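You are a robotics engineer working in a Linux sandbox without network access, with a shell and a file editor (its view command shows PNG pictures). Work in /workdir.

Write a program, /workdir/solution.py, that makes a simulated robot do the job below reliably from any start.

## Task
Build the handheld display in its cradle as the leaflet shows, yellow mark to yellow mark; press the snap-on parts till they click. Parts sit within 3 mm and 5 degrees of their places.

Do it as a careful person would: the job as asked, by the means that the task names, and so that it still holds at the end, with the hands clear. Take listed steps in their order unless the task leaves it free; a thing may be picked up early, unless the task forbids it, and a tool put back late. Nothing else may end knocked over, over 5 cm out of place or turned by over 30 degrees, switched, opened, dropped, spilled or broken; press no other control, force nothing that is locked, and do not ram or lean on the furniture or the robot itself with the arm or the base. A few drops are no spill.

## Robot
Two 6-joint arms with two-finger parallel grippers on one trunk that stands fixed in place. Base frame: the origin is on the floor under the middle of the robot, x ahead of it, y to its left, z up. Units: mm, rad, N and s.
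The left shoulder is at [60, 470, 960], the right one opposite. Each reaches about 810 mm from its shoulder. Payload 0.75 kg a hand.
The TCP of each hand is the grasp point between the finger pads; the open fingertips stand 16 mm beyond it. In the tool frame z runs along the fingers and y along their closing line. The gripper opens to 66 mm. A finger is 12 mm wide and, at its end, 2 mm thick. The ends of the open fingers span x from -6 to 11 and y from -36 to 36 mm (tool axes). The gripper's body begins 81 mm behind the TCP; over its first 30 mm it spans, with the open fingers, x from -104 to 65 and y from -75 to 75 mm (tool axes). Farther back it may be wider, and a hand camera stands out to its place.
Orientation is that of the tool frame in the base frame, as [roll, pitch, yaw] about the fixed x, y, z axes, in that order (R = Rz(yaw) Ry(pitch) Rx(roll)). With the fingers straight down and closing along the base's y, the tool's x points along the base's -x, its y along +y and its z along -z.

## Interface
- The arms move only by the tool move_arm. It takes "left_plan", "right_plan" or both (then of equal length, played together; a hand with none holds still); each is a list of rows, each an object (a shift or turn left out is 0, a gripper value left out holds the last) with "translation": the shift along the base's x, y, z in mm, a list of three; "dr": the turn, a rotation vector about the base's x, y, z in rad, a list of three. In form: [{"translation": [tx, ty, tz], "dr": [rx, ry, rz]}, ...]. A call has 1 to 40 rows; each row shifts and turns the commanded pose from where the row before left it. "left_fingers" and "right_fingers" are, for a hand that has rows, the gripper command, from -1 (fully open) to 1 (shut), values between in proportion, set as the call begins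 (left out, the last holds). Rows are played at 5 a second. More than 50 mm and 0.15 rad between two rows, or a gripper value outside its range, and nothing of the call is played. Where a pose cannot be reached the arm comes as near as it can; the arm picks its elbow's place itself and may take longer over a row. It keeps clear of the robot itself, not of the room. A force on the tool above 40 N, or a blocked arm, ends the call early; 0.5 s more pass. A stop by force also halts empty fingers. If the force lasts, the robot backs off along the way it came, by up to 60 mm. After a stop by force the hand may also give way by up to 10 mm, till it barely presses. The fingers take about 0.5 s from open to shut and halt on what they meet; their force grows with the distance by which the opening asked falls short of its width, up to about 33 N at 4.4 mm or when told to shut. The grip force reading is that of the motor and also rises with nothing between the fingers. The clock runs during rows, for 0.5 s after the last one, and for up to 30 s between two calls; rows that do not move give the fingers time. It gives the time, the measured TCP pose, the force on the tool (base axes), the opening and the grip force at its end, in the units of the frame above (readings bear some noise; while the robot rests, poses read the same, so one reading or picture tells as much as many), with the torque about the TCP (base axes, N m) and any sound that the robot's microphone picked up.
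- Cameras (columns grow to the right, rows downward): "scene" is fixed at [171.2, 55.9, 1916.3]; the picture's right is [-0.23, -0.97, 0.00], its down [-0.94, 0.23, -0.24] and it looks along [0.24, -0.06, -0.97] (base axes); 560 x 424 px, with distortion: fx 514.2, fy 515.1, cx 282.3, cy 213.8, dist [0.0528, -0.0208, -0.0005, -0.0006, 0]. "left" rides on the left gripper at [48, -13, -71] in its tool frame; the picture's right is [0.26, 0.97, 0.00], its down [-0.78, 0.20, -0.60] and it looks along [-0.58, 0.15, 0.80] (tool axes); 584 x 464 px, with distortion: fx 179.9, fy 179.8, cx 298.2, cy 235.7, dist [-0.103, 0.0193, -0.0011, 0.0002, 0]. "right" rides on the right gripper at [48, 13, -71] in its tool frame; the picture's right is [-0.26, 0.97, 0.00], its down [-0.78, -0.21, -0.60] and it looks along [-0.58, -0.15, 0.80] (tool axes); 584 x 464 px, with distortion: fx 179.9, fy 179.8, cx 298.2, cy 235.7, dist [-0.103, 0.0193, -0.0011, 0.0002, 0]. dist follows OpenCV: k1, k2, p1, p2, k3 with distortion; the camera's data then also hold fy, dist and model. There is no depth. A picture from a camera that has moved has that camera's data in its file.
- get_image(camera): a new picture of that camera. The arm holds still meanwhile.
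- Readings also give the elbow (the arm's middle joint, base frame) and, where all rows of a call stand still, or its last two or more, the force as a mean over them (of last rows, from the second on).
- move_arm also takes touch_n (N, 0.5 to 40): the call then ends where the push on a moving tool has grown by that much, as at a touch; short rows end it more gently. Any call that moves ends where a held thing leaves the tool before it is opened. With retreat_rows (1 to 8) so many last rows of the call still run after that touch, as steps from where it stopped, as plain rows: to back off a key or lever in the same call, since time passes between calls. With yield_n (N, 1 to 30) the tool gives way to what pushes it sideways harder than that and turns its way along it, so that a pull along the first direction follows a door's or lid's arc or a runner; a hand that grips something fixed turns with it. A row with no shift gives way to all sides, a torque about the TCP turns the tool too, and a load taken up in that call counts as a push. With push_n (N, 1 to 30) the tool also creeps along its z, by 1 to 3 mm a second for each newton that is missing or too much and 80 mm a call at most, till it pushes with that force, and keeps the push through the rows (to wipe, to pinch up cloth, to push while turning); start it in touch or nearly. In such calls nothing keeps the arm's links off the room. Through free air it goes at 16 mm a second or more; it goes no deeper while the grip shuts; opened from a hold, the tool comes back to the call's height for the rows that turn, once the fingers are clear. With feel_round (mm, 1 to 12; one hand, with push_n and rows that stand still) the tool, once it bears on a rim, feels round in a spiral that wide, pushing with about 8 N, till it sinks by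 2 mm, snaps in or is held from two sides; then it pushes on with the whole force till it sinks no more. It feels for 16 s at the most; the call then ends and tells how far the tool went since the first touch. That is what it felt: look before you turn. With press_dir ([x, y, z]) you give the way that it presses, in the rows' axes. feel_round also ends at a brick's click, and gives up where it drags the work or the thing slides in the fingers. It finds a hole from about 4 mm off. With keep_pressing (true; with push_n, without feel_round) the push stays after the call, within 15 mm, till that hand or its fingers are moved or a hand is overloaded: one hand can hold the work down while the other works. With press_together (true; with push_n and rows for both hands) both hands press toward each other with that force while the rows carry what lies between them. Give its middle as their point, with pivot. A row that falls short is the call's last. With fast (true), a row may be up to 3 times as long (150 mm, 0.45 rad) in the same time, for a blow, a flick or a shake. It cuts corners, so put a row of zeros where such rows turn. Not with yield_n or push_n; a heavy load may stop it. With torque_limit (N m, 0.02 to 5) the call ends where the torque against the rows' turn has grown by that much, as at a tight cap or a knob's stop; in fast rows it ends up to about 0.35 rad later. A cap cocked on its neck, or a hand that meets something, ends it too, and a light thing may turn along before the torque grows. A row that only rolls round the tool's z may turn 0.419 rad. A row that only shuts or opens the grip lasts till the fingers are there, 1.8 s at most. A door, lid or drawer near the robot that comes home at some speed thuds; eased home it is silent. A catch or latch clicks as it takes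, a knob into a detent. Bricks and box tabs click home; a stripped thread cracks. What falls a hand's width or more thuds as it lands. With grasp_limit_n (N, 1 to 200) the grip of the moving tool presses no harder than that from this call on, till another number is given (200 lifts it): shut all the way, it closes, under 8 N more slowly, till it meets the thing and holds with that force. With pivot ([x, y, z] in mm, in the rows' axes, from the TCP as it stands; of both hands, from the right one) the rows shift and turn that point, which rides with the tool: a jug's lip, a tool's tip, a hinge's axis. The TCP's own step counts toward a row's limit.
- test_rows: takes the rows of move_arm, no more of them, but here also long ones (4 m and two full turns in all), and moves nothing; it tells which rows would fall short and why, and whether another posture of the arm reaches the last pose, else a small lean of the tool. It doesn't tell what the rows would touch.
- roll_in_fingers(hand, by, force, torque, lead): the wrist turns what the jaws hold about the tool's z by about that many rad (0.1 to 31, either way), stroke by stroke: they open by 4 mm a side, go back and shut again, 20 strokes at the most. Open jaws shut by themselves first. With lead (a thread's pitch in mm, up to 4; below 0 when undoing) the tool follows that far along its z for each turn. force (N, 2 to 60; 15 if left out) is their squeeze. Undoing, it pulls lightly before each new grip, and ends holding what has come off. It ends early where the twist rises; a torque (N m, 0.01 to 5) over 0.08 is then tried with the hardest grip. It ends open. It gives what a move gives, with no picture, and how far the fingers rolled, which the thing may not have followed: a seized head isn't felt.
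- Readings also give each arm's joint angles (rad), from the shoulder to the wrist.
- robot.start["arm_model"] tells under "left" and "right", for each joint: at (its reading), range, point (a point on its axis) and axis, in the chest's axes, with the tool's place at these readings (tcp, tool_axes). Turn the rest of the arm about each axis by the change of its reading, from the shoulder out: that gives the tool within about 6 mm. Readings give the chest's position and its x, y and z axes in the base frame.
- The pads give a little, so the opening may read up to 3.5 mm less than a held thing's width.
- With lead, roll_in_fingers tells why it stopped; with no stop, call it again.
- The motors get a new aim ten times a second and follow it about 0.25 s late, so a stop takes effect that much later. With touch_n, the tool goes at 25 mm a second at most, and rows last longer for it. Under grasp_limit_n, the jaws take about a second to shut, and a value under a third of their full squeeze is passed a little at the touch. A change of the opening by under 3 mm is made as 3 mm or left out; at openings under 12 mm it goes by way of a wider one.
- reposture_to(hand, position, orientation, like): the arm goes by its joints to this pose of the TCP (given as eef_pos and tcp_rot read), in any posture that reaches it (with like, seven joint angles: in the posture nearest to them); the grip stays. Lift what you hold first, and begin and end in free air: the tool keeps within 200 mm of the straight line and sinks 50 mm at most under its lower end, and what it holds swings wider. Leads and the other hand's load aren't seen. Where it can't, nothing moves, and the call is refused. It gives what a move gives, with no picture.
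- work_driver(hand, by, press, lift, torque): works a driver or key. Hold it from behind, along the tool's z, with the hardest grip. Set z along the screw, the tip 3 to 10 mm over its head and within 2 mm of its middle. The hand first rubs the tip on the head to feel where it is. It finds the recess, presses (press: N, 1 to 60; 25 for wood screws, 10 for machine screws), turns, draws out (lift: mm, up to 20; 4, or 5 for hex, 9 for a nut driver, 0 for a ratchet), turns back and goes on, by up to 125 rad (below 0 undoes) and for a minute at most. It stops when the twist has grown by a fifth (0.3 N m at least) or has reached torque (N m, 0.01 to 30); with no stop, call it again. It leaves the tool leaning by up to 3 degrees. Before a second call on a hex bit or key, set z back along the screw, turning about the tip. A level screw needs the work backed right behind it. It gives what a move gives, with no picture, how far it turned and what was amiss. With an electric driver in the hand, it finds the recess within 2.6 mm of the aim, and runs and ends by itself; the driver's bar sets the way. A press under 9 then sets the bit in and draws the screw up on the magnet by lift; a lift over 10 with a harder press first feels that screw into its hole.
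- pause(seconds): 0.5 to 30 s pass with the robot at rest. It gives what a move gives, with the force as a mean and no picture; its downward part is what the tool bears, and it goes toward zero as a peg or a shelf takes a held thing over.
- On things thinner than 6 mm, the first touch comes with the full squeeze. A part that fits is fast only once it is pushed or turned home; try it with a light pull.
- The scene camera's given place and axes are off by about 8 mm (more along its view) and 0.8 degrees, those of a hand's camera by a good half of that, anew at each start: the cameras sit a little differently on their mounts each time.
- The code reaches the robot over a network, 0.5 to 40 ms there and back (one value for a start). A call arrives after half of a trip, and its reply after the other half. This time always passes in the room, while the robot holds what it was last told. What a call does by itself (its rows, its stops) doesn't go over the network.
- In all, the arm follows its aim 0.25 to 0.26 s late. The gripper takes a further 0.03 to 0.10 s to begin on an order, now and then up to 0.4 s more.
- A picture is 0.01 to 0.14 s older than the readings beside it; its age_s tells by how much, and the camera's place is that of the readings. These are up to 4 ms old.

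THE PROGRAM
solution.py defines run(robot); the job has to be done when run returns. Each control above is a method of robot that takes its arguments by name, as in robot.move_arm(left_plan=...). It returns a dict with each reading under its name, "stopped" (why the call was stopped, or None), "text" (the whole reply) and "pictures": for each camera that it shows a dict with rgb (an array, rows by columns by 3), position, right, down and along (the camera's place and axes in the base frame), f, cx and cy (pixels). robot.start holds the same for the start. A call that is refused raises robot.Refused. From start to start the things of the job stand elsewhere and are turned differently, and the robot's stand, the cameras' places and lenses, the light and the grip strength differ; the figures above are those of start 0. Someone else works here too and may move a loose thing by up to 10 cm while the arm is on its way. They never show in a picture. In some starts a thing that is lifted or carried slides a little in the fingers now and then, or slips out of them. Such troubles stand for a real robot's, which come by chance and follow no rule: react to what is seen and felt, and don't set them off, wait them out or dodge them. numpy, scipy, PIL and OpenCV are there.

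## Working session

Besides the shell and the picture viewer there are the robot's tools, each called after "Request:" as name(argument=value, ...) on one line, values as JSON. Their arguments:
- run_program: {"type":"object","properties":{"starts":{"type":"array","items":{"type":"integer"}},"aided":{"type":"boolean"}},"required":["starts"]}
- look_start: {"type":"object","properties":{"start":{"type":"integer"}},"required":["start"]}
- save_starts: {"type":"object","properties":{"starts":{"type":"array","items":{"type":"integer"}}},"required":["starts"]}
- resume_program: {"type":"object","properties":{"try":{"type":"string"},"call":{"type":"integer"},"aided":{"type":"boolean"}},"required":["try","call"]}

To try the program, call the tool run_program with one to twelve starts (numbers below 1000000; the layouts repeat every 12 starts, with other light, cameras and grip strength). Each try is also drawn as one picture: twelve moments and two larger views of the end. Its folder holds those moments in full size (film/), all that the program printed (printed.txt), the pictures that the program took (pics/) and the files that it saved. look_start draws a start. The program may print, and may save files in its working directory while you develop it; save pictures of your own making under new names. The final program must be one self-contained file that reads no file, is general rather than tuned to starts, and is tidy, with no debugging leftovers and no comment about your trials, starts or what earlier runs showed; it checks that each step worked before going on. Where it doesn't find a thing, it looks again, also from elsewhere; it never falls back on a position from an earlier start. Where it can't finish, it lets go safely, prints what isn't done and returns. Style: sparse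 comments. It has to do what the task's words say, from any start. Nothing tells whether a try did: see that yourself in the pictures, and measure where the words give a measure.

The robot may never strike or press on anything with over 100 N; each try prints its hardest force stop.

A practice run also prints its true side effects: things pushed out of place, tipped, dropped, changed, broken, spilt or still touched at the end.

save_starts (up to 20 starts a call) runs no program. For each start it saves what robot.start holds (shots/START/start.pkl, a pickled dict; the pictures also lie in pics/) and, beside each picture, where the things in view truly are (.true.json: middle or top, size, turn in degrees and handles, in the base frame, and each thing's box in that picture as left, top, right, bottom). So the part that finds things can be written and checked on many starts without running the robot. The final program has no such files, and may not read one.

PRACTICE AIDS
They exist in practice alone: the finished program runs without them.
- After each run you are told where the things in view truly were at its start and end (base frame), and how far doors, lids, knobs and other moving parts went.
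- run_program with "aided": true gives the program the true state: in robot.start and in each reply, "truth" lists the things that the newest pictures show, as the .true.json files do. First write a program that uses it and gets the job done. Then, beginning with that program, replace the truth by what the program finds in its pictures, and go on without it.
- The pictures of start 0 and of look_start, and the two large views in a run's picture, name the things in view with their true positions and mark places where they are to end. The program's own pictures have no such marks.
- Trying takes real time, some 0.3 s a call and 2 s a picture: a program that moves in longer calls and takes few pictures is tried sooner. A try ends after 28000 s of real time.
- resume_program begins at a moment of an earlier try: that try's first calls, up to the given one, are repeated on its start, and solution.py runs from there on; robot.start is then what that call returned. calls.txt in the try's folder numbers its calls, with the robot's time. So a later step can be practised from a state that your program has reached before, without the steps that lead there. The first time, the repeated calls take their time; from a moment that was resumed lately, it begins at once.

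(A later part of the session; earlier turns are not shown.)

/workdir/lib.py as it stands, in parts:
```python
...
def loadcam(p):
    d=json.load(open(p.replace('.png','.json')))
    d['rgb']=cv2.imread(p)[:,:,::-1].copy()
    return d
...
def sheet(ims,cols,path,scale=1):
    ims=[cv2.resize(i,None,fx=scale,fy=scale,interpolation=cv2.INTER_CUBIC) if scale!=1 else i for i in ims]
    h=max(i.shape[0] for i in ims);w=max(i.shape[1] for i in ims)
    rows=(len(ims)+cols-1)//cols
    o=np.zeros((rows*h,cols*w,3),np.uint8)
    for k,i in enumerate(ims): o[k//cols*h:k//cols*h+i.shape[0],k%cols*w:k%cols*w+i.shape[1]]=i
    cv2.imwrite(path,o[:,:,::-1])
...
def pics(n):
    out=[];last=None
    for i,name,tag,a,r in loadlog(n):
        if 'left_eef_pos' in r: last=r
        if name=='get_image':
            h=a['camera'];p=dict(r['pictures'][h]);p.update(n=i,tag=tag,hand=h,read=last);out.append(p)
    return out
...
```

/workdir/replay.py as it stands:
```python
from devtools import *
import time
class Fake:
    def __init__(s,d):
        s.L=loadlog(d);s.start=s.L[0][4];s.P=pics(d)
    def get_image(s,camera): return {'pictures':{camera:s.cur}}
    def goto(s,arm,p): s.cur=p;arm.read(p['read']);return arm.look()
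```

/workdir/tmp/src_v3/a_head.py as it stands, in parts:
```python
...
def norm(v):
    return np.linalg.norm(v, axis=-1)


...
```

Request:
run_program(starts=[120,121,122,123,124,125,126,127], aided=true)

```text
start 120: the program crashed; ended at 532 s after 292 calls; force stops 1, the hardest at 40 N; side effects: none; picture: runs/027_start120/film.png
truly, at the start (base frame, mm): back shell middle [356.0, -126.0, 752.0], turned -111.0 degrees; round speaker middle [441.0, -402.0, 745.0], turned -122.0 degrees; white spacer middle [631.0, -244.0, 752.0], turned -87.0 degrees; white spacer middle [634.0, -296.0, 752.0], turned -87.0 degrees; white spacer middle [636.0, -348.0, 752.0], turned -87.0 degrees; white spacer middle [639.0, -400.0, 752.0], turned -87.0 degrees; circuit board middle [342.0, 342.0, 771.0], turned -100.0 degrees; light guide middle [434.0, 365.0, 758.0], turned -105.0 degrees; diffuser middle [414.0, 275.0, 757.0], turned -102.0 degrees; black screen middle [395.0, 185.0, 758.0], turned -99.0 degrees; battery middle [372.0, -347.0, 745.0], turned -84.0 degrees; backlight frame middle [311.0, 200.0, 763.0], turned -102.0 degrees; steel bezel middle [497.0, 257.0, 756.0], turned -102.0 degrees; front cover middle [475.0, -222.0, 751.0], turned -102.0 degrees; red key cap middle [681.0, -241.0, 752.0], turned -87.0 degrees; yellow key cap middle [684.0, -293.0, 752.0], turned -87.0 degrees
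truly, at the end (base frame, mm): back shell middle [500.0, -10.0, 762.0], turned -90.0 degrees; round speaker middle [501.0, -39.0, 759.0], turned -94.0 degrees; white spacer middle [632.0, -244.0, 752.0], turned -87.0 degrees; white spacer middle [486.0, 51.0, 760.0], turned -50.0 degrees; white spacer middle [521.0, 58.0, 773.0], turned -45.0 degrees; white spacer middle [639.0, -400.0, 752.0], turned -87.0 degrees; circuit board middle [342.0, 342.0, 771.0], turned -100.0 degrees; light guide middle [434.0, 365.0, 758.0], turned -105.0 degrees; diffuser middle [414.0, 275.0, 757.0], turned -102.0 degrees; black screen middle [395.0, 185.0, 758.0], turned -99.0 degrees; battery middle [500.0, 10.0, 759.0], turned -90.0 degrees; backlight frame middle [311.0, 200.0, 763.0], turned -102.0 degrees; steel bezel middle [497.0, 257.0, 756.0], turned -102.0 degrees; front cover middle [475.0, -222.0, 751.0], turned -102.0 degrees; red key cap middle [681.0, -242.0, 752.0], turned -87.0 degrees; yellow key cap middle [684.0, -294.0, 752.0], turned -87.0 degrees
the spacer does not sit right
no grip on the tipped spacer is within reach
no grip on the tipped spacer is within reach
no grip on the tipped spacer is within reach
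no grip on the tipped spacer is within reach
no grip on the tipped spacer is within reach
no grip on the tipped spacer is within reach
Traceback (most recent call last):
  File "solution.py", line 1669, in run
    main(job,first)
    ~~~~^^^^^^^^^^^
  File "solution.py", line 1680, in main
    save(job,k);job.install(STEPS[k])
                ~~~~~~~~~~~^^^^^^^^^^
  File "solution.py", line 1597, in install
    raise Trouble("the %s could not be fitted" % step.kind)
<run_path>.Trouble: the spacer could not be fitted

start 121: the program crashed; ended at 1220 s after 761 calls; force stops 1, the hardest at 42 N; side effects: none; picture: runs/027_start121/film.png
truly, at the start (base frame, mm): back shell middle [367.0, -188.0, 752.0], turned -75.0 degrees; round speaker middle [514.0, -385.0, 745.0], turned -105.0 degrees; white spacer middle [628.0, -217.0, 752.0], turned -86.0 degrees; white spacer middle [631.0, -269.0, 752.0], turned -86.0 degrees; white spacer middle [634.0, -320.0, 752.0], turned -86.0 degrees; white spacer middle [637.0, -372.0, 752.0], turned -86.0 degrees; circuit board middle [401.0, 339.0, 771.0], turned -74.0 degrees; light guide middle [474.0, 400.0, 758.0], turned -79.0 degrees; diffuser middle [496.0, 311.0, 757.0], turned -76.0 degrees; black screen middle [518.0, 221.0, 758.0], turned -73.0 degrees; battery middle [462.0, -358.0, 745.0], turned -94.0 degrees; backlight frame middle [436.0, 198.0, 763.0], turned -76.0 degrees; steel bezel middle [578.0, 331.0, 756.0], turned -76.0 degrees; front cover middle [525.0, -208.0, 751.0], turned -97.0 degrees; red key cap middle [677.0, -213.0, 752.0], turned -86.0 degrees; yellow key cap middle [681.0, -265.0, 752.0], turned -86.0 degrees
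truly, at the end (base frame, mm): back shell middle [500.0, -10.0, 762.0], turned -90.0 degrees; white spacer middle [485.0, -69.0, 760.0], turned -55.0 degrees; circuit board middle [501.0, -9.0, 781.0], turned -90.0 degrees; light guide middle [500.0, 11.0, 776.0], turned -90.0 degrees; black screen middle [500.0, 11.0, 779.0], turned -90.0 degrees; backlight frame middle [501.0, 11.0, 775.0], turned -90.0 degrees; steel bezel middle [437.0, 8.0, 753.0], turned -102.0 degrees; front cover middle [525.0, -208.0, 751.0], turned -97.0 degrees; red key cap middle [678.0, -213.0, 752.0], turned -86.0 degrees; yellow key cap middle [682.0, -265.0, 752.0], turned -86.0 degrees; green key cap middle [685.0, -317.0, 752.0], turned -86.0 degrees; black wheel cap middle [689.0, -369.0, 754.0], turned -86.0 degrees; panel holder middle [496.0, 311.0, 748.0], turned -76.0 degrees; peg holder middle [659.0, -293.0, 745.0], turned -86.0 degrees; display leaflet middle [826.0, 2.0, 873.0], turned -90.0 degrees
the part slipped from the fingers
the fingers do not get down beside the bezel
the bezel is not where it was
the fingers do not get down beside the bezel
the fingers do not get down beside the bezel
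the fingers do not get down beside the bezel
the fingers do not get down beside the bezel
Traceback (most recent call last):
  File "solution.py", line 1669, in run
    main(job,first)
    ~~~~^^^^^^^^^^^
  File "solution.py", line 1680, in main
    save(job,k);job.install(STEPS[k])
                ~~~~~~~~~~~^^^^^^^^^^
  File "solution.py", line 1597, in install
    raise Trouble("the %s could not be fitted" % step.kind)
<run_path>.Trouble: the bezel could not be fitted

start 122: the program ran to its end; ended at 1452 s after 991 calls; force stops 1, the hardest at 43 N; side effects: none; picture: runs/027_start122/film.png
truly, at the start (base frame, mm): back shell middle [398.0, -260.0, 752.0], turned -73.0 degrees; round speaker middle [557.0, -339.0, 745.0], turned -88.0 degrees; white spacer middle [611.0, -257.0, 752.0], turned -87.0 degrees; white spacer middle [614.0, -309.0, 752.0], turned -87.0 degrees; white spacer middle [617.0, -361.0, 752.0], turned -87.0 degrees; white spacer middle [619.0, -413.0, 752.0], turned -87.0 degrees; circuit board middle [398.0, 345.0, 771.0], turned -71.0 degrees; light guide middle [467.0, 410.0, 758.0], turned -76.0 degrees; diffuser middle [494.0, 322.0, 757.0], turned -73.0 degrees; black screen middle [520.0, 233.0, 758.0], turned -70.0 degrees; battery middle [456.0, -430.0, 745.0], turned -109.0 degrees; backlight frame middle [439.0, 206.0, 763.0], turned -73.0 degrees; steel bezel middle [575.0, 346.0, 756.0], turned -73.0 degrees; front cover middle [517.0, -217.0, 751.0], turned -70.0 degrees; red key cap middle [661.0, -255.0, 752.0], turned -87.0 degrees; yellow key cap middle [664.0, -307.0, 752.0], turned -87.0 degrees
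truly, at the end (base frame, mm): back shell middle [500.0, -9.0, 762.0], turned -90.0 degrees; circuit board middle [499.0, -9.0, 781.0], turned -90.0 degrees; black screen middle [499.0, 10.0, 779.0], turned -89.0 degrees; steel bezel middle [499.0, 11.0, 779.0], turned -89.0 degrees; front cover middle [500.0, -9.0, 775.0], turned -90.0 degrees; red key cap middle [515.0, -37.0, 793.0], turned -71.0 degrees; yellow key cap middle [499.0, -36.0, 793.0], turned -115.0 degrees; green key cap middle [483.0, -36.0, 793.0], turned -98.0 degrees; black wheel cap middle [499.0, -63.0, 795.0], turned -42.0 degrees; panel holder middle [494.0, 322.0, 748.0], turned -73.0 degrees; tare key middle [409.0, -852.0, 791.0], slid to -0.0 (shut 0.0, open 2.0); peg holder middle [644.0, -335.0, 745.0], turned -87.0 degrees; bench scale middle [335.0, -910.0, 778.0], turned 90.0 degrees
truly, parts that move: tare key slides from 0 (shut) to 2 (open) mm: -0 at the start, -0 to -0 on the way, -0 at the end

start 123: the program crashed; ended at 1342 s after 857 calls; force stops 1, the hardest at 40 N; side effects: none; picture: runs/027_start123/film.png
truly, at the start (base frame, mm): back shell middle [368.0, -240.0, 752.0], turned -99.0 degrees; round speaker middle [490.0, -441.0, 745.0], turned -77.0 degrees; white spacer middle [614.0, -240.0, 752.0], turned -89.0 degrees; white spacer middle [615.0, -292.0, 752.0], turned -89.0 degrees; white spacer middle [616.0, -344.0, 752.0], turned -89.0 degrees; circuit board middle [440.0, 408.0, 771.0], turned -109.0 degrees; light guide middle [534.0, 418.0, 758.0], turned -114.0 degrees; diffuser middle [502.0, 331.0, 757.0], turned -111.0 degrees; black screen middle [470.0, 245.0, 758.0], turned -108.0 degrees; battery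 middle [379.0, -370.0, 745.0], turned -73.0 degrees; backlight frame middle [389.0, 272.0, 763.0], turned -111.0 degrees; steel bezel middle [582.0, 302.0, 756.0], turned -111.0 degrees; front cover middle [519.0, -223.0, 751.0], turned -104.0 degrees; red key cap middle [664.0, -238.0, 752.0], turned -89.0 degrees; yellow key cap middle [665.0, -290.0, 752.0], turned -89.0 degrees; green key cap middle [666.0, -342.0, 752.0], turned -89.0 degrees
truly, at the end (base frame, mm): back shell middle [501.0, -10.0, 762.0], turned -90.0 degrees; round speaker middle [501.0, -40.0, 759.0], turned -41.0 degrees; white spacer middle [486.0, -70.0, 760.0], turned -39.0 degrees; circuit board middle [501.0, -9.0, 781.0], turned -90.0 degrees; light guide middle [512.0, 10.0, 780.0], turned -90.0 degrees; diffuser middle [382.0, -10.0, 740.0], turned -89.0 degrees; battery middle [500.0, 10.0, 759.0], turned -90.0 degrees; backlight frame middle [501.0, 11.0, 775.0], turned -90.0 degrees; steel bezel middle [582.0, 302.0, 756.0], turned -111.0 degrees; front cover middle [519.0, -223.0, 751.0], turned -104.0 degrees; green key cap middle [671.0, -343.0, 752.0], turned -88.0 degrees; black wheel cap middle [672.0, -396.0, 754.0], turned -89.0 degrees; tare key middle [409.0, -852.0, 791.0], slid to -0.0 (shut 0.0, open 2.0); panel holder middle [502.0, 331.0, 748.0], turned -111.0 degrees; peg holder middle [645.0, -317.0, 745.0], turned -88.0 degrees; display leaflet middle [812.0, -33.0, 873.0], turned -92.0 degrees
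truly, parts that move: tare key slides from 0 (shut) to 2 (open) mm: -0 at the start, -0 to -0 on the way, -0 at the end
the battery does not go in
the diffuser does not go in
the part slipped from the fingers
the part slipped from the fingers
the diffuser is not in the fingers
the diffuser is not in the fingers
the part slipped from the fingers
the diffuser is not in the fingers
Traceback (most recent call last):
  File "solution.py", line 1669, in run
    main(job,first)
    ~~~~^^^^^^^^^^^
  File "solution.py", line 1680, in main
    save(job,k);job.install(STEPS[k])
                ~~~~~~~~~~~^^^^^^^^^^
  File "solution.py", line 1597, in install
    raise Trouble("the %s could not be fitted" % step.kind)
<run_path>.Trouble: the diffuser could not be fitted

start 124: the program crashed; ended at 1322 s after 927 calls; force stops 3, the hardest at 42 N; side effects: none; picture: runs/027_start124/film.png
truly, at the start (base frame, mm): back shell middle [411.0, -209.0, 752.0], turned -76.0 degrees; round speaker middle [518.0, -354.0, 745.0], turned -91.0 degrees; white spacer middle [612.0, -278.0, 752.0], turned -90.0 degrees; white spacer middle [612.0, -330.0, 752.0], turned -90.0 degrees; white spacer middle [612.0, -382.0, 752.0], turned -90.0 degrees; circuit board middle [474.0, 340.0, 771.0], turned -86.0 degrees; light guide middle [558.0, 385.0, 758.0], turned -91.0 degrees; diffuser middle [561.0, 293.0, 757.0], turned -88.0 degrees; black screen middle [564.0, 201.0, 758.0], turned -85.0 degrees; battery middle [383.0, -391.0, 745.0], turned -115.0 degrees; backlight frame middle [479.0, 196.0, 763.0], turned -88.0 degrees; steel bezel middle [646.0, 296.0, 756.0], turned -88.0 degrees; front cover middle [543.0, -230.0, 751.0], turned -90.0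 degrees; yellow key cap middle [662.0, -278.0, 752.0], turned -90.0 degrees; green key cap middle [662.0, -330.0, 752.0], turned -90.0 degrees; black wheel cap middle [662.0, -382.0, 754.0], turned -90.0 degrees
truly, at the end (base frame, mm): back shell middle [501.0, -11.0, 762.0], turned -90.0 degrees; circuit board middle [501.0, -11.0, 781.0], turned -90.0 degrees; black screen middle [501.0, 9.0, 779.0], turned -90.0 degrees; steel bezel middle [501.0, 9.0, 780.0], turned -90.0 degrees; front cover middle [501.0, -11.0, 775.0], turned -91.0 degrees; red key cap middle [602.0, -47.0, 746.0], turned 171.0 degrees; yellow key cap middle [661.0, -277.0, 752.0], turned -89.0 degrees; panel holder middle [561.0, 293.0, 748.0], turned -88.0 degrees; display leaflet middle [808.0, -20.0, 873.0], turned -90.0 degrees; tare key middle [409.0, -852.0, 791.0], slid to -0.0 (shut 0.0, open 2.0); peg holder middle [637.0, -304.0, 745.0], turned -88.0 degrees; bench scale middle [335.0, -910.0, 778.0], turned 90.0 degrees
truly, parts that move: tare key slides from 0 (shut) to 2 (open) mm: -0 at the start, -0 to -0 on the way, -0 at the end
the shell is not where it was
the red cap does not click
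the red cap is not in the fingers
no grip on the tipped red cap is within reach
no grip on the tipped red cap is within reach
no grip on the tipped red cap is within reach
no grip on the tipped red cap is within reach
no grip on the tipped red cap is within reach
Traceback (most recent call last):
  File "solution.py", line 1669, in run
    main(job,first)
    ~~~~^^^^^^^^^^^
  File "solution.py", line 1680, in main
    save(job,k);job.install(STEPS[k])
                ~~~~~~~~~~~^^^^^^^^^^
  File "solution.py", line 1597, in install
    raise Trouble("the %s could not be fitted" % step.kind)
<run_path>.Trouble: the red cap could not be fitted

start 125: the program crashed; ended at 1236 s after 785 calls; force stops 1, the hardest at 42 N; side effects: none; picture: runs/027_start125/film.png
truly, at the start (base frame, mm): back shell middle [443.0, -231.0, 752.0], turned -78.0 degrees; round speaker middle [434.0, -431.0, 745.0], turned -93.0 degrees; white spacer middle [614.0, -255.0, 752.0], turned -74.0 degrees; white spacer middle [628.0, -305.0, 752.0], turned -74.0 degrees; white spacer middle [643.0, -355.0, 752.0], turned -74.0 degrees; white spacer middle [658.0, -405.0, 752.0], turned -74.0 degrees; circuit board middle [350.0, 302.0, 771.0], turned -88.0 degrees; light guide middle [436.0, 343.0, 758.0], turned -93.0 degrees; diffuser middle [435.0, 251.0, 757.0], turned -90.0 degrees; black screen middle [434.0, 159.0, 758.0], turned -87.0 degrees; battery middle [329.0, -398.0, 745.0], turned -119.0 degrees; backlight frame middle [349.0, 157.0, 763.0], turned -90.0 degrees; steel bezel middle [520.0, 250.0, 756.0], turned -90.0 degrees; front cover middle [535.0, -235.0, 751.0], turned -88.0 degrees; red key cap middle [662.0, -241.0, 752.0],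 turned -74.0 degrees; yellow key cap middle [676.0, -291.0, 752.0], turned -74.0 degrees
truly, at the end (base frame, mm): back shell middle [501.0, -9.0, 762.0], turned -90.0 degrees; round speaker middle [500.0, -39.0, 759.0], turned -48.0 degrees; white spacer middle [485.0, -69.0, 760.0], turned -32.0 degrees; white spacer middle [486.0, 51.0, 760.0], turned -35.0 degrees; circuit board middle [501.0, -9.0, 781.0], turned -90.0 degrees; light guide middle [507.0, 11.0, 779.0], turned -90.0 degrees; diffuser middle [387.0, -12.0, 740.0], turned -90.0 degrees; black screen middle [435.0, 159.0, 758.0], turned -87.0 degrees; battery middle [500.0, 11.0, 759.0], turned -90.0 degrees; backlight frame middle [501.0, 11.0, 775.0], turned -90.0 degrees; front cover middle [535.0, -235.0, 751.0], turned -88.0 degrees; red key cap middle [662.0, -241.0, 752.0], turned -73.0 degrees; yellow key cap middle [677.0, -291.0, 752.0], turned -73.0 degrees; green key cap middle [692.0, -341.0, 752.0], turned -73.0 degrees; black wheel cap middle [707.0, -391.0, 754.0], turned -73.0 degrees; panel holder middle [435.0, 251.0, 748.0], turned -90.0 degrees
the diffuser does not go in
the diffuser is not in the fingers
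the part slipped from the fingers
the part slipped from the fingers
the diffuser is not in the fingers
the part slipped from the fingers
the diffuser is not in the fingers
Traceback (most recent call last):
  File "solution.py", line 1669, in run
    main(job,first)
    ~~~~^^^^^^^^^^^
  File "solution.py", line 1680, in main
    save(job,k);job.install(STEPS[k])
                ~~~~~~~~~~~^^^^^^^^^^
  File "solution.py", line 1597, in install
    raise Trouble("the %s could not be fitted" % step.kind)
<run_path>.Trouble: the diffuser could not be fitted

start 126: the program crashed; ended at 900 s after 550 calls; force stops 2, the hardest at 43 N; side effects: unit spacer on the floor; picture: runs/027_start126/film.png
truly, at the start (base frame, mm): back shell middle [423.0, -239.0, 752.0], turned -105.0 degrees; round speaker middle [503.0, -395.0, 745.0], turned -77.0 degrees; white spacer middle [619.0, -227.0, 752.0], turned -88.0 degrees; white spacer middle [621.0, -279.0, 752.0], turned -88.0 degrees; white spacer middle [622.0, -331.0, 752.0], turned -88.0 degrees; white spacer middle [624.0, -383.0, 752.0], turned -88.0 degrees; circuit board middle [432.0, 340.0, 771.0], turned -65.0 degrees; light guide middle [494.0, 413.0, 758.0], turned -70.0 degrees; diffuser middle [530.0, 328.0, 757.0], turned -67.0 degrees; black screen middle [567.0, 244.0, 758.0], turned -64.0 degrees; battery middle [444.0, -396.0, 745.0], turned -76.0 degrees; backlight frame middle [490.0, 207.0, 763.0], turned -67.0 degrees; steel bezel middle [608.0, 362.0, 756.0], turned -67.0 degrees; front cover middle [525.0, -284.0, 751.0], turned -94.0 degrees; red key cap middle [669.0, -226.0, 752.0], turned -88.0 degrees; yellow key cap middle [671.0, -278.0, 752.0], turned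 -88.0 degrees
truly, at the end (base frame, mm): back shell middle [410.0, -503.0, 752.0], turned -78.0 degrees; white spacer middle [393.0, -15.0, 746.0], turned -10.0 degrees; circuit board middle [432.0, 340.0, 771.0], turned -65.0 degrees; light guide middle [494.0, 413.0, 758.0], turned -70.0 degrees; diffuser middle [530.0, 328.0, 757.0], turned -67.0 degrees; black screen middle [567.0, 244.0, 758.0], turned -64.0 degrees; backlight frame middle [490.0, 207.0, 763.0], turned -67.0 degrees; steel bezel middle [608.0, 362.0, 756.0], turned -67.0 degrees; front cover middle [525.0, -284.0, 751.0], turned -94.0 degrees; red key cap middle [673.0, -227.0, 752.0], turned -89.0 degrees; yellow key cap middle [673.0, -279.0, 752.0], turned -89.0 degrees; green key cap middle [674.0, -331.0, 752.0], turned -89.0 degrees; black wheel cap middle [675.0, -383.0, 754.0], turned -89.0 degrees; panel holder middle [530.0, 328.0, 748.0], turned -67.0 degrees; peg holder middle [649.0, -305.0, 745.0], turned -89.0 degrees; display leaflet middle [820.0, -17.0, 873.0], turned -91.0 degrees
the speaker does not go in
the spacer does not sit right
Traceback (most recent call last):
  File "solution.py", line 1669, in run
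    main(job,first)
    ~~~~^^^^^^^^^^^
  File "solution.py", line 1680, in main
    save(job,k);job.install(STEPS[k])
                ~~~~~~~~~~~^^^^^^^^^^
  File "solution.py", line 1583, in install
    self.find(step, thing)
    ~~~~~~~~~^^^^^^^^^^^^^
  File "solution.py", line 1217, in find
    mark, T, kind, foot = self.sight(arm, goal, step, thing)
                          ~~~~~~~~~~^^^^^^^^^^^^^^^^^^^^^^^^
  File "solution.py", line 1195, in sight
    self.travel(arm, goal)
    ~~~~~~~~~~~^^^^^^^^^^^
  File "solution.py", line 1298, in travel
    arm.move(over if arm.solve(over) is not None else goal)
    ~~~~~~~~^^^^^^^^^^^^^^^^^^^^^^^^^^^^^^^^^^^^^^^^^^^^^^^
  File "solution.py", line 911, in move
    self.follow(path)
    ~~~~~~~~~~~^^^^^^
  File "solution.py", line 834, in follow
    raise Trouble("the %s arm met something" % self.side)
<run_path>.Trouble: the right arm met something

start 127: the program crashed; ended at 1971 s after 1349 calls; force stops 5, the hardest at 42 N; side effects: unit knob is still touched; picture: runs/027_start127/film.png
truly, at the start (base frame, mm): back shell middle [341.0, -216.0, 752.0], turned -102.0 degrees; round speaker middle [490.0, -365.0, 745.0], turned -57.0 degrees; circuit board middle [453.0, 327.0, 771.0], turned -87.0 degrees; light guide middle [537.0, 370.0, 758.0], turned -92.0 degrees; diffuser middle [538.0, 278.0, 757.0], turned -89.0 degrees; black screen middle [539.0, 186.0, 758.0], turned -86.0 degrees; battery middle [405.0, -356.0, 745.0], turned -64.0 degrees; backlight frame middle [454.0, 182.0, 763.0], turned -89.0 degrees; steel bezel middle [623.0, 279.0, 756.0], turned -89.0 degrees; front cover middle [520.0, -218.0, 751.0], turned -96.0 degrees; red key cap middle [665.0,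 -228.0, 752.0], turned -93.0 degrees; yellow key cap middle [663.0, -280.0, 752.0], turned -93.0 degrees; green key cap middle [660.0, -332.0, 752.0], turned -93.0 degrees; black wheel cap middle [658.0, -384.0, 754.0], turned -93.0 degrees; panel holder middle [538.0, 278.0, 748.0], turned -89.0 degrees
truly, at the end (base frame, mm): back shell middle [500.0, -9.0, 762.0], turned -90.0 degrees; circuit board middle [501.0, -9.0, 781.0], turned -90.0 degrees; black screen middle [501.0, 11.0, 779.0], turned -89.0 degrees; steel bezel middle [501.0, 11.0, 780.0], turned -89.0 degrees; front cover middle [500.0, -9.0, 775.0], turned -90.0 degrees; red key cap middle [517.0, -36.0, 793.0], turned -80.0 degrees; yellow key cap middle [501.0, -36.0, 793.0], turned -121.0 degrees; black wheel cap middle [549.0, -277.0, 892.0], turned 131.0 degrees; peg holder middle [641.0, -305.0, 745.0], turned -93.0 degrees; panel holder middle [538.0, 278.0, 748.0], turned -89.0 degrees; display leaflet middle [813.0, -17.0, 873.0], turned -87.0 degrees
truly, parts that move: tare key slides from 0 (shut) to 2 (open) mm: -0 at the start, -0 to -0 on the way, -0 at the end
the battery is not where it was
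the knob does not click
the knob does not click
the knob does not click
the knob does not click
the knob does not click
the fingers do not get down beside the knob
the right arm met something
Traceback (most recent call last):
  File "solution.py", line 1669, in run
    main(job,first)
    ~~~~^^^^^^^^^^^
  File "solution.py", line 1680, in main
    save(job,k);job.install(STEPS[k])
                ~~~~~~~~~~~^^^^^^^^^^
  File "solution.py", line 1597, in install
    raise Trouble("the %s could not be fitted" % step.kind)
<run_path>.Trouble: the knob could not be fitted
```

```bash
cd /workdir; for s in 120 121 122 123 124 125 126 127; do echo "== $s"; grep -E "PROBE|TROUBLE|STOP|snap" runs/027_start$s/say.txt | cut -c1-170 | head -22; done; cat show.py t23.py ov.py
```

```text
== 120
138   STOP stopped in row 2 (right hand): the force on the tool passed its limit at 40 N (the readings are from after the
138 PROBE speaker 0 [('d speaker', [501.0, -39.0, 759.0], -94.0, 0), ('battery', [372.0, -347.0, 745.0], -84.0, 0)]
190    TEXT ['heard: snap']
191 PROBE battery 1 [('d speaker', [501.0, -39.0, 759.0], -94.0, 0), ('battery', [501.0, 11.0, 759.0], -90.0, 0)]
232   STOP stopped in row 3 (right hand): it sank and bears again, or is held from two sides; the commanded pose is now t
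281 TROUBLE the spacer does not sit right
292 TROUBLE no grip on the tipped spacer is within reach
292 TROUBLE no grip on the tipped spacer is within reach
292 TROUBLE no grip on the tipped spacer is within reach
292 TROUBLE no grip on the tipped spacer is within reach
292 TROUBLE no grip on the tipped spacer is within reach
292 TROUBLE no grip on the tipped spacer is within reach
== 121
139   STOP stopped in row 2 (right hand): the force on the tool passed its limit at 42 N (the readings are from after the
139 PROBE speaker 0 [('d speaker', [500.0, -40.0, 759.0], -75.0, 0), ('battery', [462.0, -358.0, 745.0], -94.0, 0)]
189    TEXT ['heard: snap']
190 PROBE battery 1 [('d speaker', [500.0, -40.0, 759.0], -75.0, 0), ('battery', [500.0, 10.0, 759.0], -90.0, 0)]
454    TEXT ['heard: snap']
638   STOP stopped in row 19 (left hand): the held thing left the tool; the commanded pose is now the measured one
638 TROUBLE the part slipped from the fingers
660 TROUBLE the fingers do not get down beside the bezel
675 TROUBLE the bezel is not where it was
695 TROUBLE the fingers do not get down beside the bezel
715 TROUBLE the fingers do not get down beside the bezel
737 TROUBLE the fingers do not get down beside the bezel
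760 TROUBLE the fingers do not get down beside the bezel
== 122
120   STOP stopped in row 3 (right hand): it sank and bears again, or is held from two sides; the commanded pose is now t
156   STOP stopped in row 2 (right hand): the force on the tool passed its limit at 43 N (the readings are from after the
156 PROBE speaker 0 [('d speaker', [501.0, -38.0, 759.0], -59.0, 0), ('battery', [456.0, -430.0, 745.0], -109.0, 0)]
210    TEXT ['heard: snap']
211 PROBE battery 1 [('d speaker', [500.0, -39.0, 759.0], -59.0, 0), ('battery', [500.0, 11.0, 759.0], -90.0, 0)]
482    TEXT ['heard: snap']
700    TEXT ['heard: snap']
785    TEXT ['heard: snap']
833    TEXT ['heard: snap']
833   STOP stopped in row 3 (right hand): it sank and bears again, or is held from two sides; the commanded pose is now t
877    TEXT ['heard: snap']
877   STOP stopped in row 3 (right hand): it sank and bears again, or is held from two sides; the commanded pose is now t
922    TEXT ['heard: snap']
922   STOP stopped in row 3 (right hand): it sank and bears again, or is held from two sides; the commanded pose is now t
984    TEXT ['heard: snap, pop']
985    TEXT ['heard: snap']
== 123
146   STOP stopped in row 2 (right hand): the force on the tool passed its limit at 40 N (the readings are from after the
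146 PROBE speaker 0 [('d speaker', [501.0, -39.0, 759.0], -31.0, 0), ('battery', [379.0, -370.0, 745.0], -73.0, 0)]
221 TROUBLE the battery does not go in
287    TEXT ['heard: snap']
288 PROBE battery 1 [('d speaker', [500.0, -39.0, 759.0], -41.0, 0), ('battery', [501.0, 11.0, 759.0], -90.0, 0)]
332   STOP stopped in row 3 (right hand): it sank and bears again, or is held from two sides; the commanded pose is now t
573    TEXT ['heard: snap']
697 TROUBLE the diffuser does not go in
726   STOP stopped in row 3 (left hand): the held thing left the tool; the commanded pose is now the measured one
726 TROUBLE the part slipped from the fingers
751   STOP stopped in row 5 (left hand): the held thing left the tool; the commanded pose is now the measured one
751 TROUBLE the part slipped from the fingers
776 TROUBLE the diffuser is not in the fingers
802 TROUBLE the diffuser is not in the fingers
828   STOP stopped in row 4 (left hand): the held thing left the tool; the commanded pose is now the measured one
828 TROUBLE the part slipped from the fingers
855 TROUBLE the diffuser is not in the fingers
== 124
50 TROUBLE the shell is not where it was
137   STOP stopped in row 3 (right hand): it sank and bears again, or is held from two sides; the commanded pose is now t
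164   STOP stopped in row 1 (right hand): the force on the tool passed its limit at 42 N (the readings are from after the
164 PROBE speaker 0 [('d speaker', [500.0, -39.0, 759.0], -63.0, 0), ('battery', [383.0, -391.0, 745.0], -115.0, 0)]
221    TEXT ['heard: snap']
228   STOP stopped in row 2 (right hand): the force on the tool passed its limit at 40 N (the readings are from after the
228 PROBE battery 1 [('d speaker', [499.0, -41.0, 759.0], -61.0, 0), ('battery', [500.0, 10.0, 759.0], -90.0, 0)]
517    TEXT ['heard: snap']
723    TEXT ['heard: snap']
796    TEXT ['heard: snap']
835   STOP stopped in row 3 (right hand): it sank and bears again, or is held from two sides; the commanded pose is now t
877   STOP stopped in row 2 (right hand): the force on the tool passed its limit at 40 N (the readings are from after the
881 TROUBLE the red cap does not click
893 TROUBLE the red cap is not in the fingers
910 TROUBLE no grip on the tipped red cap is within reach
914 TROUBLE no grip on the tipped red cap is within reach
918 TROUBLE no grip on the tipped red cap is within reach
922 TROUBLE no grip on the tipped red cap is within reach
926 TROUBLE no grip on the tipped red cap is within reach
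== 125
141   STOP stopped in row 2 (right hand): the force on the tool passed its limit at 42 N (the readings are from after the
141 PROBE speaker 0 [('d speaker', [500.0, -40.0, 759.0], -48.0, 0), ('battery', [329.0, -398.0, 745.0], -119.0, 0)]
212    TEXT ['heard: snap']
213 PROBE battery 1 [('d speaker', [501.0, -39.0, 759.0], -47.0, 0), ('battery', [501.0, 11.0, 759.0], -90.0, 0)]
253   STOP stopped in row 3 (right hand): it sank and bears again, or is held from two sides; the commanded pose is now t
295   STOP stopped in row 3 (right hand): it sank and bears again, or is held from two sides; the commanded pose is now t
484    TEXT ['heard: snap']
624 TROUBLE the diffuser does not go in
652 TROUBLE the diffuser is not in the fingers
679   STOP stopped in row 5 (left hand): the held thing left the tool; the commanded pose is now the measured one
679 TROUBLE the part slipped from the fingers
705   STOP stopped in row 6 (left hand): the held thing left the tool; the commanded pose is now the measured one
705 TROUBLE the part slipped from the fingers
732 TROUBLE the diffuser is not in the fingers
758   STOP stopped in row 4 (left hand): the held thing left the tool; the commanded pose is now the measured one
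758 TROUBLE the part slipped from the fingers
783 TROUBLE the diffuser is not in the fingers
== 126
169 TROUBLE the speaker does not go in
245   STOP stopped in row 2 (right hand): the force on the tool passed its limit at 42 N (the readings are from after the
245 PROBE speaker 0 [('d speaker', [500.0, -39.0, 759.0], -60.0, 0), ('battery', [444.0, -396.0, 745.0], -76.0, 0)]
301    TEXT ['heard: snap']
302 PROBE battery 1 [('d speaker', [500.0, -39.0, 759.0], -61.0, 0), ('battery', [501.0, 11.0, 759.0], -90.0, 0)]
429   STOP stopped in row 3 (right hand): it sank and bears again, or is held from two sides; the commanded pose is now t
472   STOP stopped in row 3 (right hand): it sank and bears again, or is held from two sides; the commanded pose is now t
477 TROUBLE the spacer does not sit right
550   STOP stopped in row 1 (right hand): the force on the tool passed its limit at 43 N (the readings are from after the
== 127
144   STOP stopped in row 2 (right hand): the force on the tool passed its limit at 42 N (the readings are from after the
144 PROBE speaker 0 [('d speaker', [499.0, -41.0, 759.0], -22.0, 0), ('battery', [405.0, -356.0, 745.0], -64.0, 0)]
152 TROUBLE the battery is not where it was
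235    TEXT ['heard: snap']
236 PROBE battery 1 [('d speaker', [500.0, -39.0, 759.0], -21.0, 0), ('battery', [501.0, 11.0, 759.0], -90.0, 0)]
275   STOP stopped in row 3 (right hand): it sank and bears again, or is held from two sides; the commanded pose is now t
319   STOP stopped in row 3 (right hand): it sank and bears again, or is held from two sides; the commanded pose is now t
500    TEXT ['heard: snap']
708    TEXT ['heard: snap']
780    TEXT ['heard: snap']
821    TEXT ['heard: snap']
821   STOP stopped in row 3 (right hand): it sank and bears again, or is held from two sides; the commanded pose is now t
864    TEXT ['heard: snap']
864   STOP stopped in row 3 (right hand): it sank and bears again, or is held from two sides; the commanded pose is now t
907    TEXT ['heard: snap']
907   STOP stopped in row 3 (right hand): it sank and bears again, or is held from two sides; the commanded pose is now t
948   STOP stopped in row 3 (right hand): it sank and bears again, or is held from two sides; the commanded pose is now t
983 TROUBLE the knob does not click
1059 TROUBLE the knob does not click
1127 TROUBLE the knob does not click
1202 TROUBLE the knob does not click
1257   STOP stopped in row 2 (right hand): the force on the tool passed its limit at 41 N (the readings are from after the
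# show.py run [from to] [filter-out regex]: say.txt merged with truth of selected things
import sys,re
from lib import *
d=glob.glob('/workdir/runs/'+sys.argv[1]+'*')[0]
lo,hi=(int(sys.argv[2]),int(sys.argv[3])) if len(sys.argv)>3 else (0,99999)
skip=sys.argv[4] if len(sys.argv)>4 else 'see (cradle|shell)'
names=sys.argv[5].split(',') if len(sys.argv)>5 else []
T={e[0]:e[4].get('truth',[]) for e in loadlog(d)} if names else {}
last=None
for l in open(d+'/say.txt'):
    m=re.match(r'\d+',l)
    if not m: print(l.rstrip());continue
    n=int(m.group())
    if lo<=n<=hi and not re.search(skip,l):
        t=' | '.join('%s %s y%d t%d'%(t['name'].split()[-1][:5],' '.join('%d'%c for c in t['centre']),t.get('yaw',0),t.get('tilt',0)) for t in T.get(n,[]) if any(k in t['name'] for k in names))
        print(re.sub(r'\[ ','[',re.sub(' +',' ',l.rstrip())),('  >> '+t) if t!=last and t else '');last=t
import sys
from lib import *
def show(d,lo,hi,side,name):
    for n,nm,tag,k,r in loadlog(glob.glob('runs/'+d+'*')[0]):
        if lo<=n<=hi:
            t=[x for x in r.get('truth',[]) if name in x['name']]
            print(n,nm,len(k.get(side+'_plan',[])),r.get('clock'),r.get(side+'_eef_pos'),r.get(side+'_gripper_width'),r.get(side+'_grip_force'),(r.get('stopped') or '')[:60],[l for l in r.get('text','').split('\n') if 'heard' in l],[(x['centre'],x.get('yaw'),x.get('tilt')) for x in t])
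if __name__=='__main__': show(sys.argv[1],int(sys.argv[2]),int(sys.argv[3]),sys.argv[4],sys.argv[5])
# ov.py rundir n1 n2 ... : overlays of fits
import sys
from replay import *
def fits(d):
    F=[]
    with open(d+'/fits.pkl','rb') as f:
        while True:
            try: F.append(pickle.load(f))
            except Exception: break
    return F
if __name__=='__main__':
    d=glob.glob('runs/'+sys.argv[1]+'*')[0];F=fits(d);P={p['n']:p for p in pics(d)}
    a=sys.argv[2:];s=2;box=(110,80,470,350);dots=True;cols=2
    if a[0]=='z': s=4;box=(210,180,390,320);a=a[1:]
    if a[0]=='m': s=3;box=(180,150,420,330);a=a[1:]
    if a[0]=='f': s=1.3;box=(0,0,584,400);a=a[1:]
    if a[0]=='n': dots=False;a=a[1:]
    ims=[]
    for n in map(int,a):
        im=cv2.resize((255*(P[n]['rgb'][box[1]:box[3],box[0]:box[2]]/255.)**.85).astype(np.uint8),None,fx=s,fy=s,interpolation=cv2.INTER_CUBIC)
        for e in F:
            if e[0]==n and dots:
                for u,g in zip(e[4],e[5]): cv2.circle(im,tuple((((u-box[:2]+.5)*s-.5)*8).astype(int).tolist()),6,(0,255,0) if g>.5 else (255,0,255),-1,cv2.LINE_AA,3)
        cv2.putText(im,str(n),(5,20),0,.7,(255,255,0),2);ims.append(im)
    sheet(ims,2,'tmp/a.png')
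```

```bash
cd /workdir && ls runs | tr '\n' ' '; ls runs/003*/pics | head -40; ls tmp | head -80; cat lib.py
```

```text
002_start1 003_start0 004_start0 005_start0 007_start4 008_start4 009_start4 009_start5 010_start108 010_start109 011_start108 011_start109 012_start108 013_start108 014_start108 014_start109 014_start110 014_start111 015_start108 015_start109 015_start110 016_start108 016_start109 016_start110 017_start108 017_start109 018_start108 018_start109 019_start108 020_start108 020_start109 021_start109 022_start109 023_start109 023_start110 023_start111 024_start112 024_start113 024_start114 024_start115 025_start113 026_start116 026_start117 026_start118 026_start119 027_start120 027_start121 027_start122 027_start123 027_start124 027_start125 027_start126 027_start127 000_left.json
000_left.png
000_right.json
000_right.png
000_scene.json
000_scene.png
002_left.json
002_left.png
004_left.json
004_left.png
007_left.json
007_left.png
009_left.json
009_left.png
014_right.json
014_right.png
016_right.json
016_right.png
018_right.json
018_right.png
021_scene.json
021_scene.png
a.png
b.png
battery.png
bezel.png
board.png
c.png
cams8.pkl
cams_cover.pkl
cap.png
cm.pkl
cover.png
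cradle.png
d.png
fingers.png
fits.pkl
frame.png
knob.png
layouts.pkl
log.pkl
meanfinger.png
say.txt
screen.png
shell.pkl
shell.png
small.png
spacer.png
speaker.png
src_v1
src_v2
src_v3
import numpy as np, cv2, json, pickle
from scipy.spatial.transform import Rotation as Rot
def loadcam(p):
    d=json.load(open(p.replace('.png','.json')))
    d['rgb']=cv2.imread(p)[:,:,::-1].copy()
    return d
def KD(c):
    return np.array([[c['f'],0,c['cx']],[0,c['fy'],c['cy']],[0,0,1.]]),np.array(c['dist'],float)
def camR(c):
    return np.array([c['right'],c['down'],c['along']],float).T
def ray(c,uv):
    K,D=KD(c)
    p=cv2.undistortPointsIter(np.array(uv,float).reshape(-1,1,2),K,D,None,None,(cv2.TERM_CRITERIA_COUNT,50,0)).reshape(-1,2)
    return np.c_[p,np.ones(len(p))]@camR(c).T
def onz(c,uv,z):
    r=ray(c,uv);o=np.array(c['position'])
    return o+r*((z-o[2])/r[:,2])[:,None]
def proj(c,P):
    K,D=KD(c)
    q=(np.array(P,float).reshape(-1,3)-np.array(c['position']))@camR(c)
    return cv2.projectPoints(q,np.zeros(3),np.zeros(3),K,D)[0].reshape(-1,2)
import glob
def rundir(n):
    return sorted(glob.glob('/workdir/runs/%03d_*'%n))[0] if isinstance(n,int) else n
def loadlog(n):
    out=[]
    with open(rundir(n)+'/log.pkl','rb') as f:
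        while True:
            try: out.append(pickle.load(f))
            except Exception: break
    return out
def Rm(rpy): return Rot.from_euler('xyz',rpy).as_matrix()
def sheet(ims,cols,path,scale=1):
    ims=[cv2.resize(i,None,fx=scale,fy=scale,interpolation=cv2.INTER_CUBIC) if scale!=1 else i for i in ims]
    h=max(i.shape[0] for i in ims);w=max(i.shape[1] for i in ims)
    rows=(len(ims)+cols-1)//cols
    o=np.zeros((rows*h,cols*w,3),np.uint8)
    for k,i in enumerate(ims): o[k//cols*h:k//cols*h+i.shape[0],k%cols*w:k%cols*w+i.shape[1]]=i
    cv2.imwrite(path,o[:,:,::-1])
def plot(panels,path,W=1500,H=170):
    cols=[(0,0,200),(200,0,0),(0,140,0),(0,140,200),(160,0,160),(90,90,90)]
    out=[]
    for P in panels:
        im=np.full((H,W,3),255,np.uint8)
        P=[np.array(s,float) for s in P]; P=[np.c_[np.arange(len(s)),s] if s.ndim==1 else s for s in P]
        A=np.vstack(P);lo=np.nanmin(A,0);hi=np.nanmax(A,0)+1e-9
        f=lambda s:np.c_[50+(s[:,0]-lo[0])/(hi[0]-lo[0])*(W-60),H-8-(s[:,1]-lo[1])/(hi[1]-lo[1])*(H-16)]
        st=10**np.floor(np.log10((hi[1]-lo[1])/2.0));st*= 1 if (hi[1]-lo[1])/st<8 else 2 if (hi[1]-lo[1])/st<14 else 5
        for v in np.arange(np.ceil(lo[1]/st)*st,hi[1],st):
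            y=int(f(np.array([[0,v]]))[0,1]);cv2.line(im,(50,y),(W,y),(220,220,220));cv2.putText(im,'%g'%round(v,4),(2,y+4),0,0.4,(0,0,0))
        for s,c in zip(P,cols):
            q=f(s).astype(np.int32);cv2.polylines(im,[q],False,c,1,cv2.LINE_AA)
            for x in q: cv2.circle(im,tuple(map(int,x)),1,c,-1)
        im[-1]=0;out.append(im)
    cv2.imwrite(path,np.vstack(out))
def pics(n):
    out=[];last=None
    for i,name,tag,a,r in loadlog(n):
        if 'left_eef_pos' in r: last=r
        if name=='get_image':
            h=a['camera'];p=dict(r['pictures'][h]);p.update(n=i,tag=tag,hand=h,read=last);out.append(p)
    return out
def crop(im,x0,y0,x1,y1,s=3,gamma=1.0,grid=20):
    c=im[y0:y1,x0:x1]
    c=(255*(c/255.)**gamma).astype(np.uint8)
    c=cv2.resize(c,None,fx=s,fy=s,interpolation=cv2.INTER_CUBIC)
    if grid:
        for x in range(-(-x0//grid)*grid,x1,grid):
            X=int((x-x0+.5)*s);cv2.line(c,(X,0),(X,6),(255,255,0));cv2.putText(c,str(x),(X-10,17),0,.35,(255,255,0))
        for y in range(-(-y0//grid)*grid,y1,grid):
            Y=int((y-y0+.5)*s);cv2.line(c,(0,Y),(6,Y),(255,255,0));cv2.putText(c,str(y),(8,Y+4),0,.35,(255,255,0))
    return c
```

View /workdir/runs/027_start122/film.png

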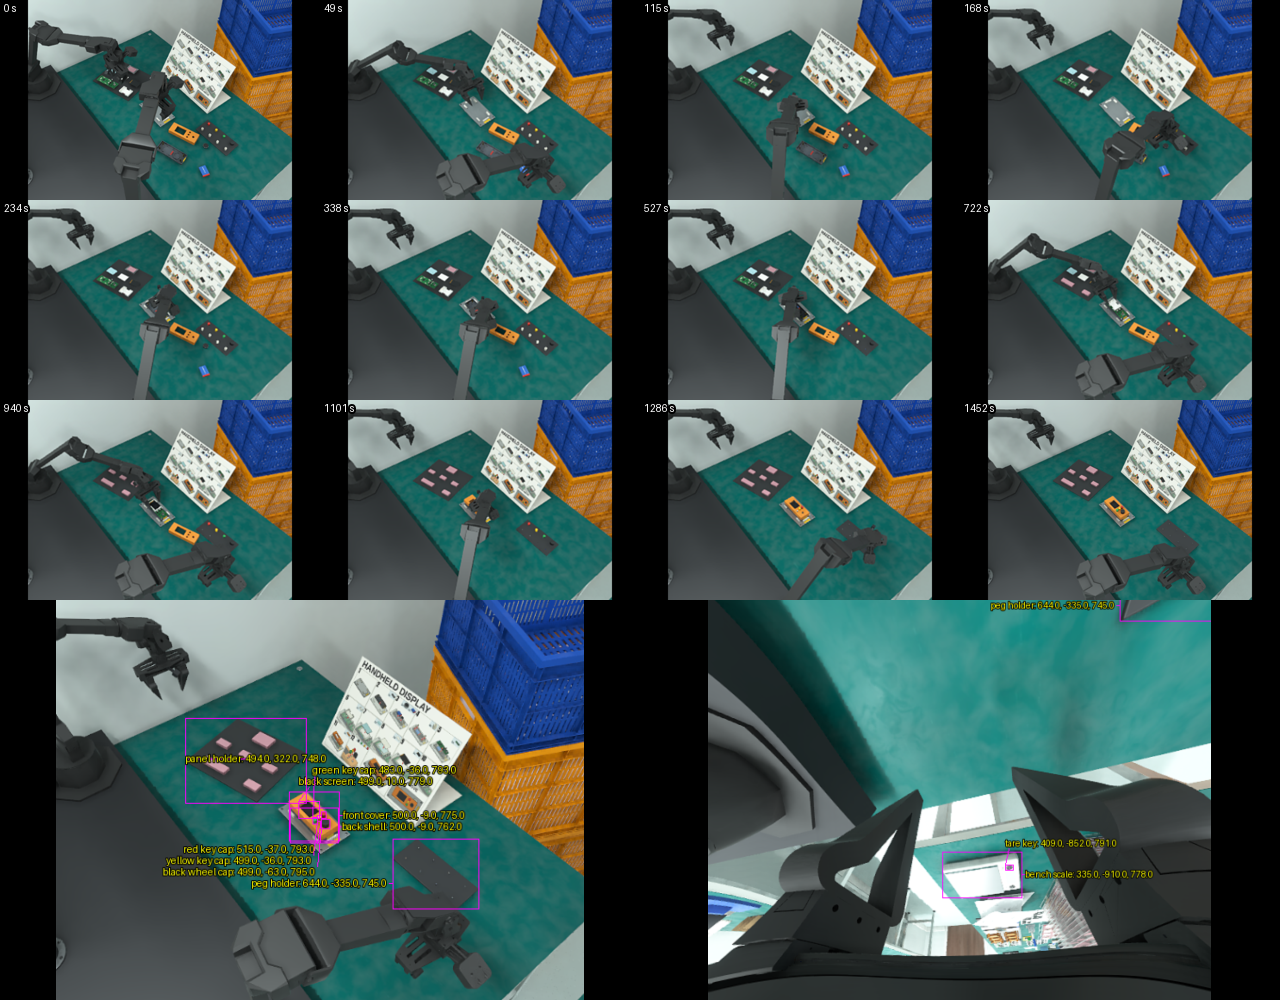

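```bash
cd /workdir && python3 - <<'E'
from lib import *
P=pics(3)
print([(p['n'],p['hand'],np.round(p['position'])) for p in P])
ims=[p['rgb'] for p in P if p['hand']!='scene']
sheet(ims,3,'tmp/a.png',0.8)
E
```

```text
Traceback (most recent call last):
  File "<stdin>", line 2, in <module>
  File "/workdir/lib.py", line 58, in pics
    for i,name,tag,a,r in loadlog(n):
                          ~~~~~~~^^^
  File "/workdir/lib.py", line 27, in loadlog
    with open(rundir(n)+'/log.pkl','rb') as f:
         ~~~~^^^^^^^^^^^^^^^^^^^^^^^^^^^
FileNotFoundError: [Errno 2] No such file or directory: '/workdir/runs/003_start0/log.pkl'
```

View /workdir/tmp/a.png

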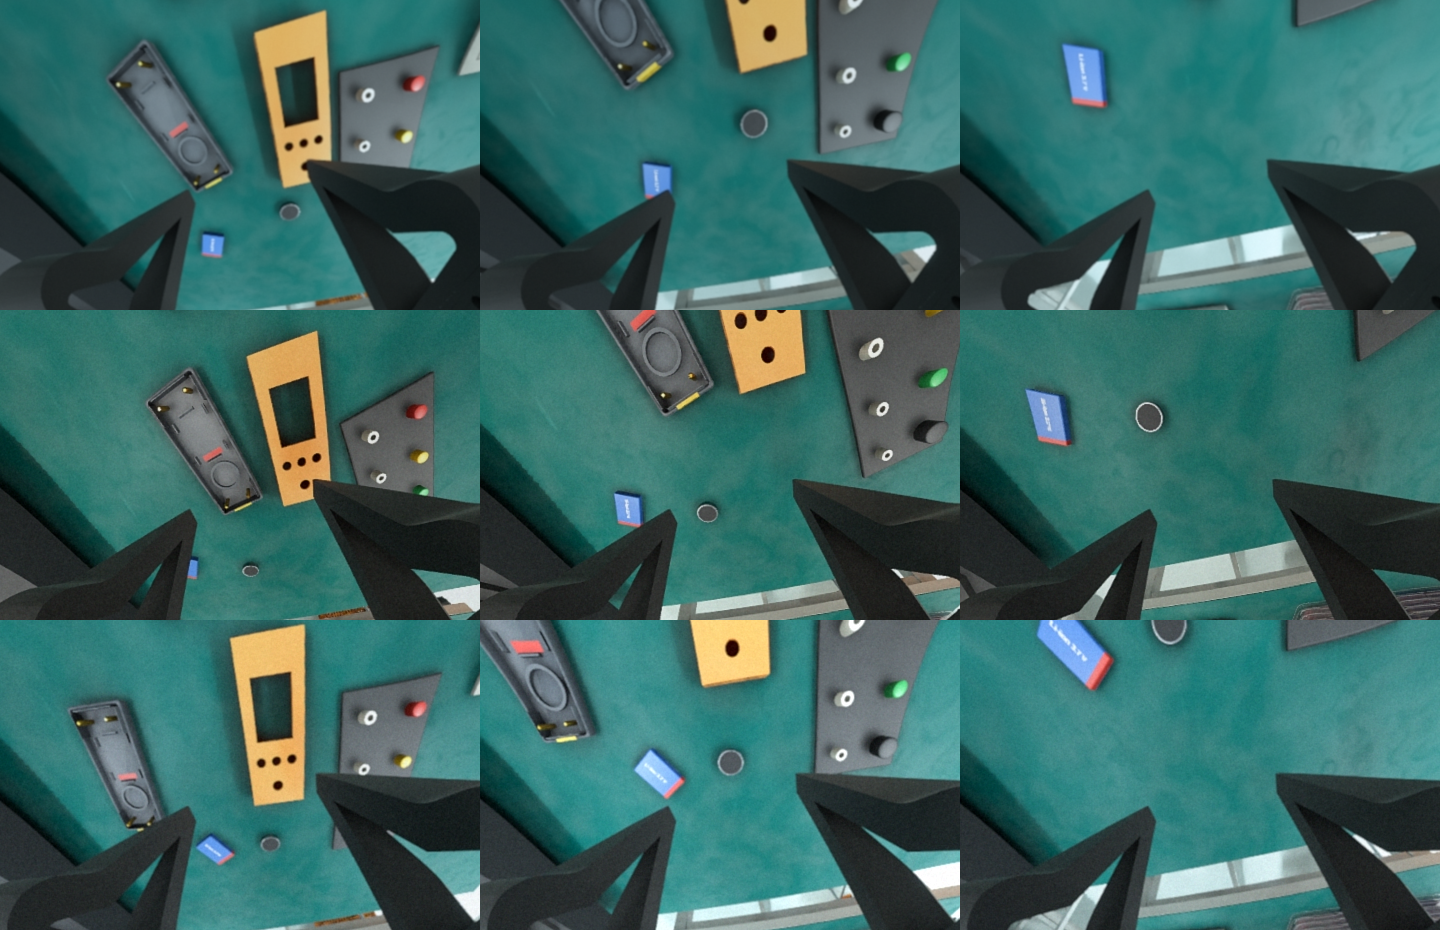

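```bash
cd /workdir && python3 - <<'E'
from lib import *
fs=sorted(glob.glob('runs/003_start0/pics/0[01][1-9]_*.png'))
for f in fs:
    c=loadcam(f);print(f,np.round(c['position']),np.round(c['along'],2))
best=min(fs,key=lambda f:np.linalg.norm(np.array(loadcam(f)['position'])-[564,-116,966]))
c=loadcam(best)
sheet([cv2.resize(c['rgb'][0:380,60:540],None,fx=3,fy=3,interpolation=cv2.INTER_CUBIC)],1,'tmp/a.png')
E
```

```text
runs/003_start0/pics/002_left.png [626. 197. 985.] [ 0.95  0.14 -0.28]
runs/003_start0/pics/004_left.png [592. 204. 862.] [ 0.94  0.16 -0.29]
runs/003_start0/pics/007_left.png [602. 108. 912.] [ 0.97  0.15 -0.2 ]
runs/003_start0/pics/009_left.png [601. 109. 907.] [ 0.97  0.15 -0.21]
runs/003_start0/pics/014_right.png [ 556. -132.  999.] [ 0.89 -0.16 -0.44]
runs/003_start0/pics/016_right.png [ 564. -116.  966.] [ 0.91 -0.16 -0.38]
runs/003_start0/pics/018_right.png [ 565. -114.  964.] [ 0.91 -0.16 -0.38]
```

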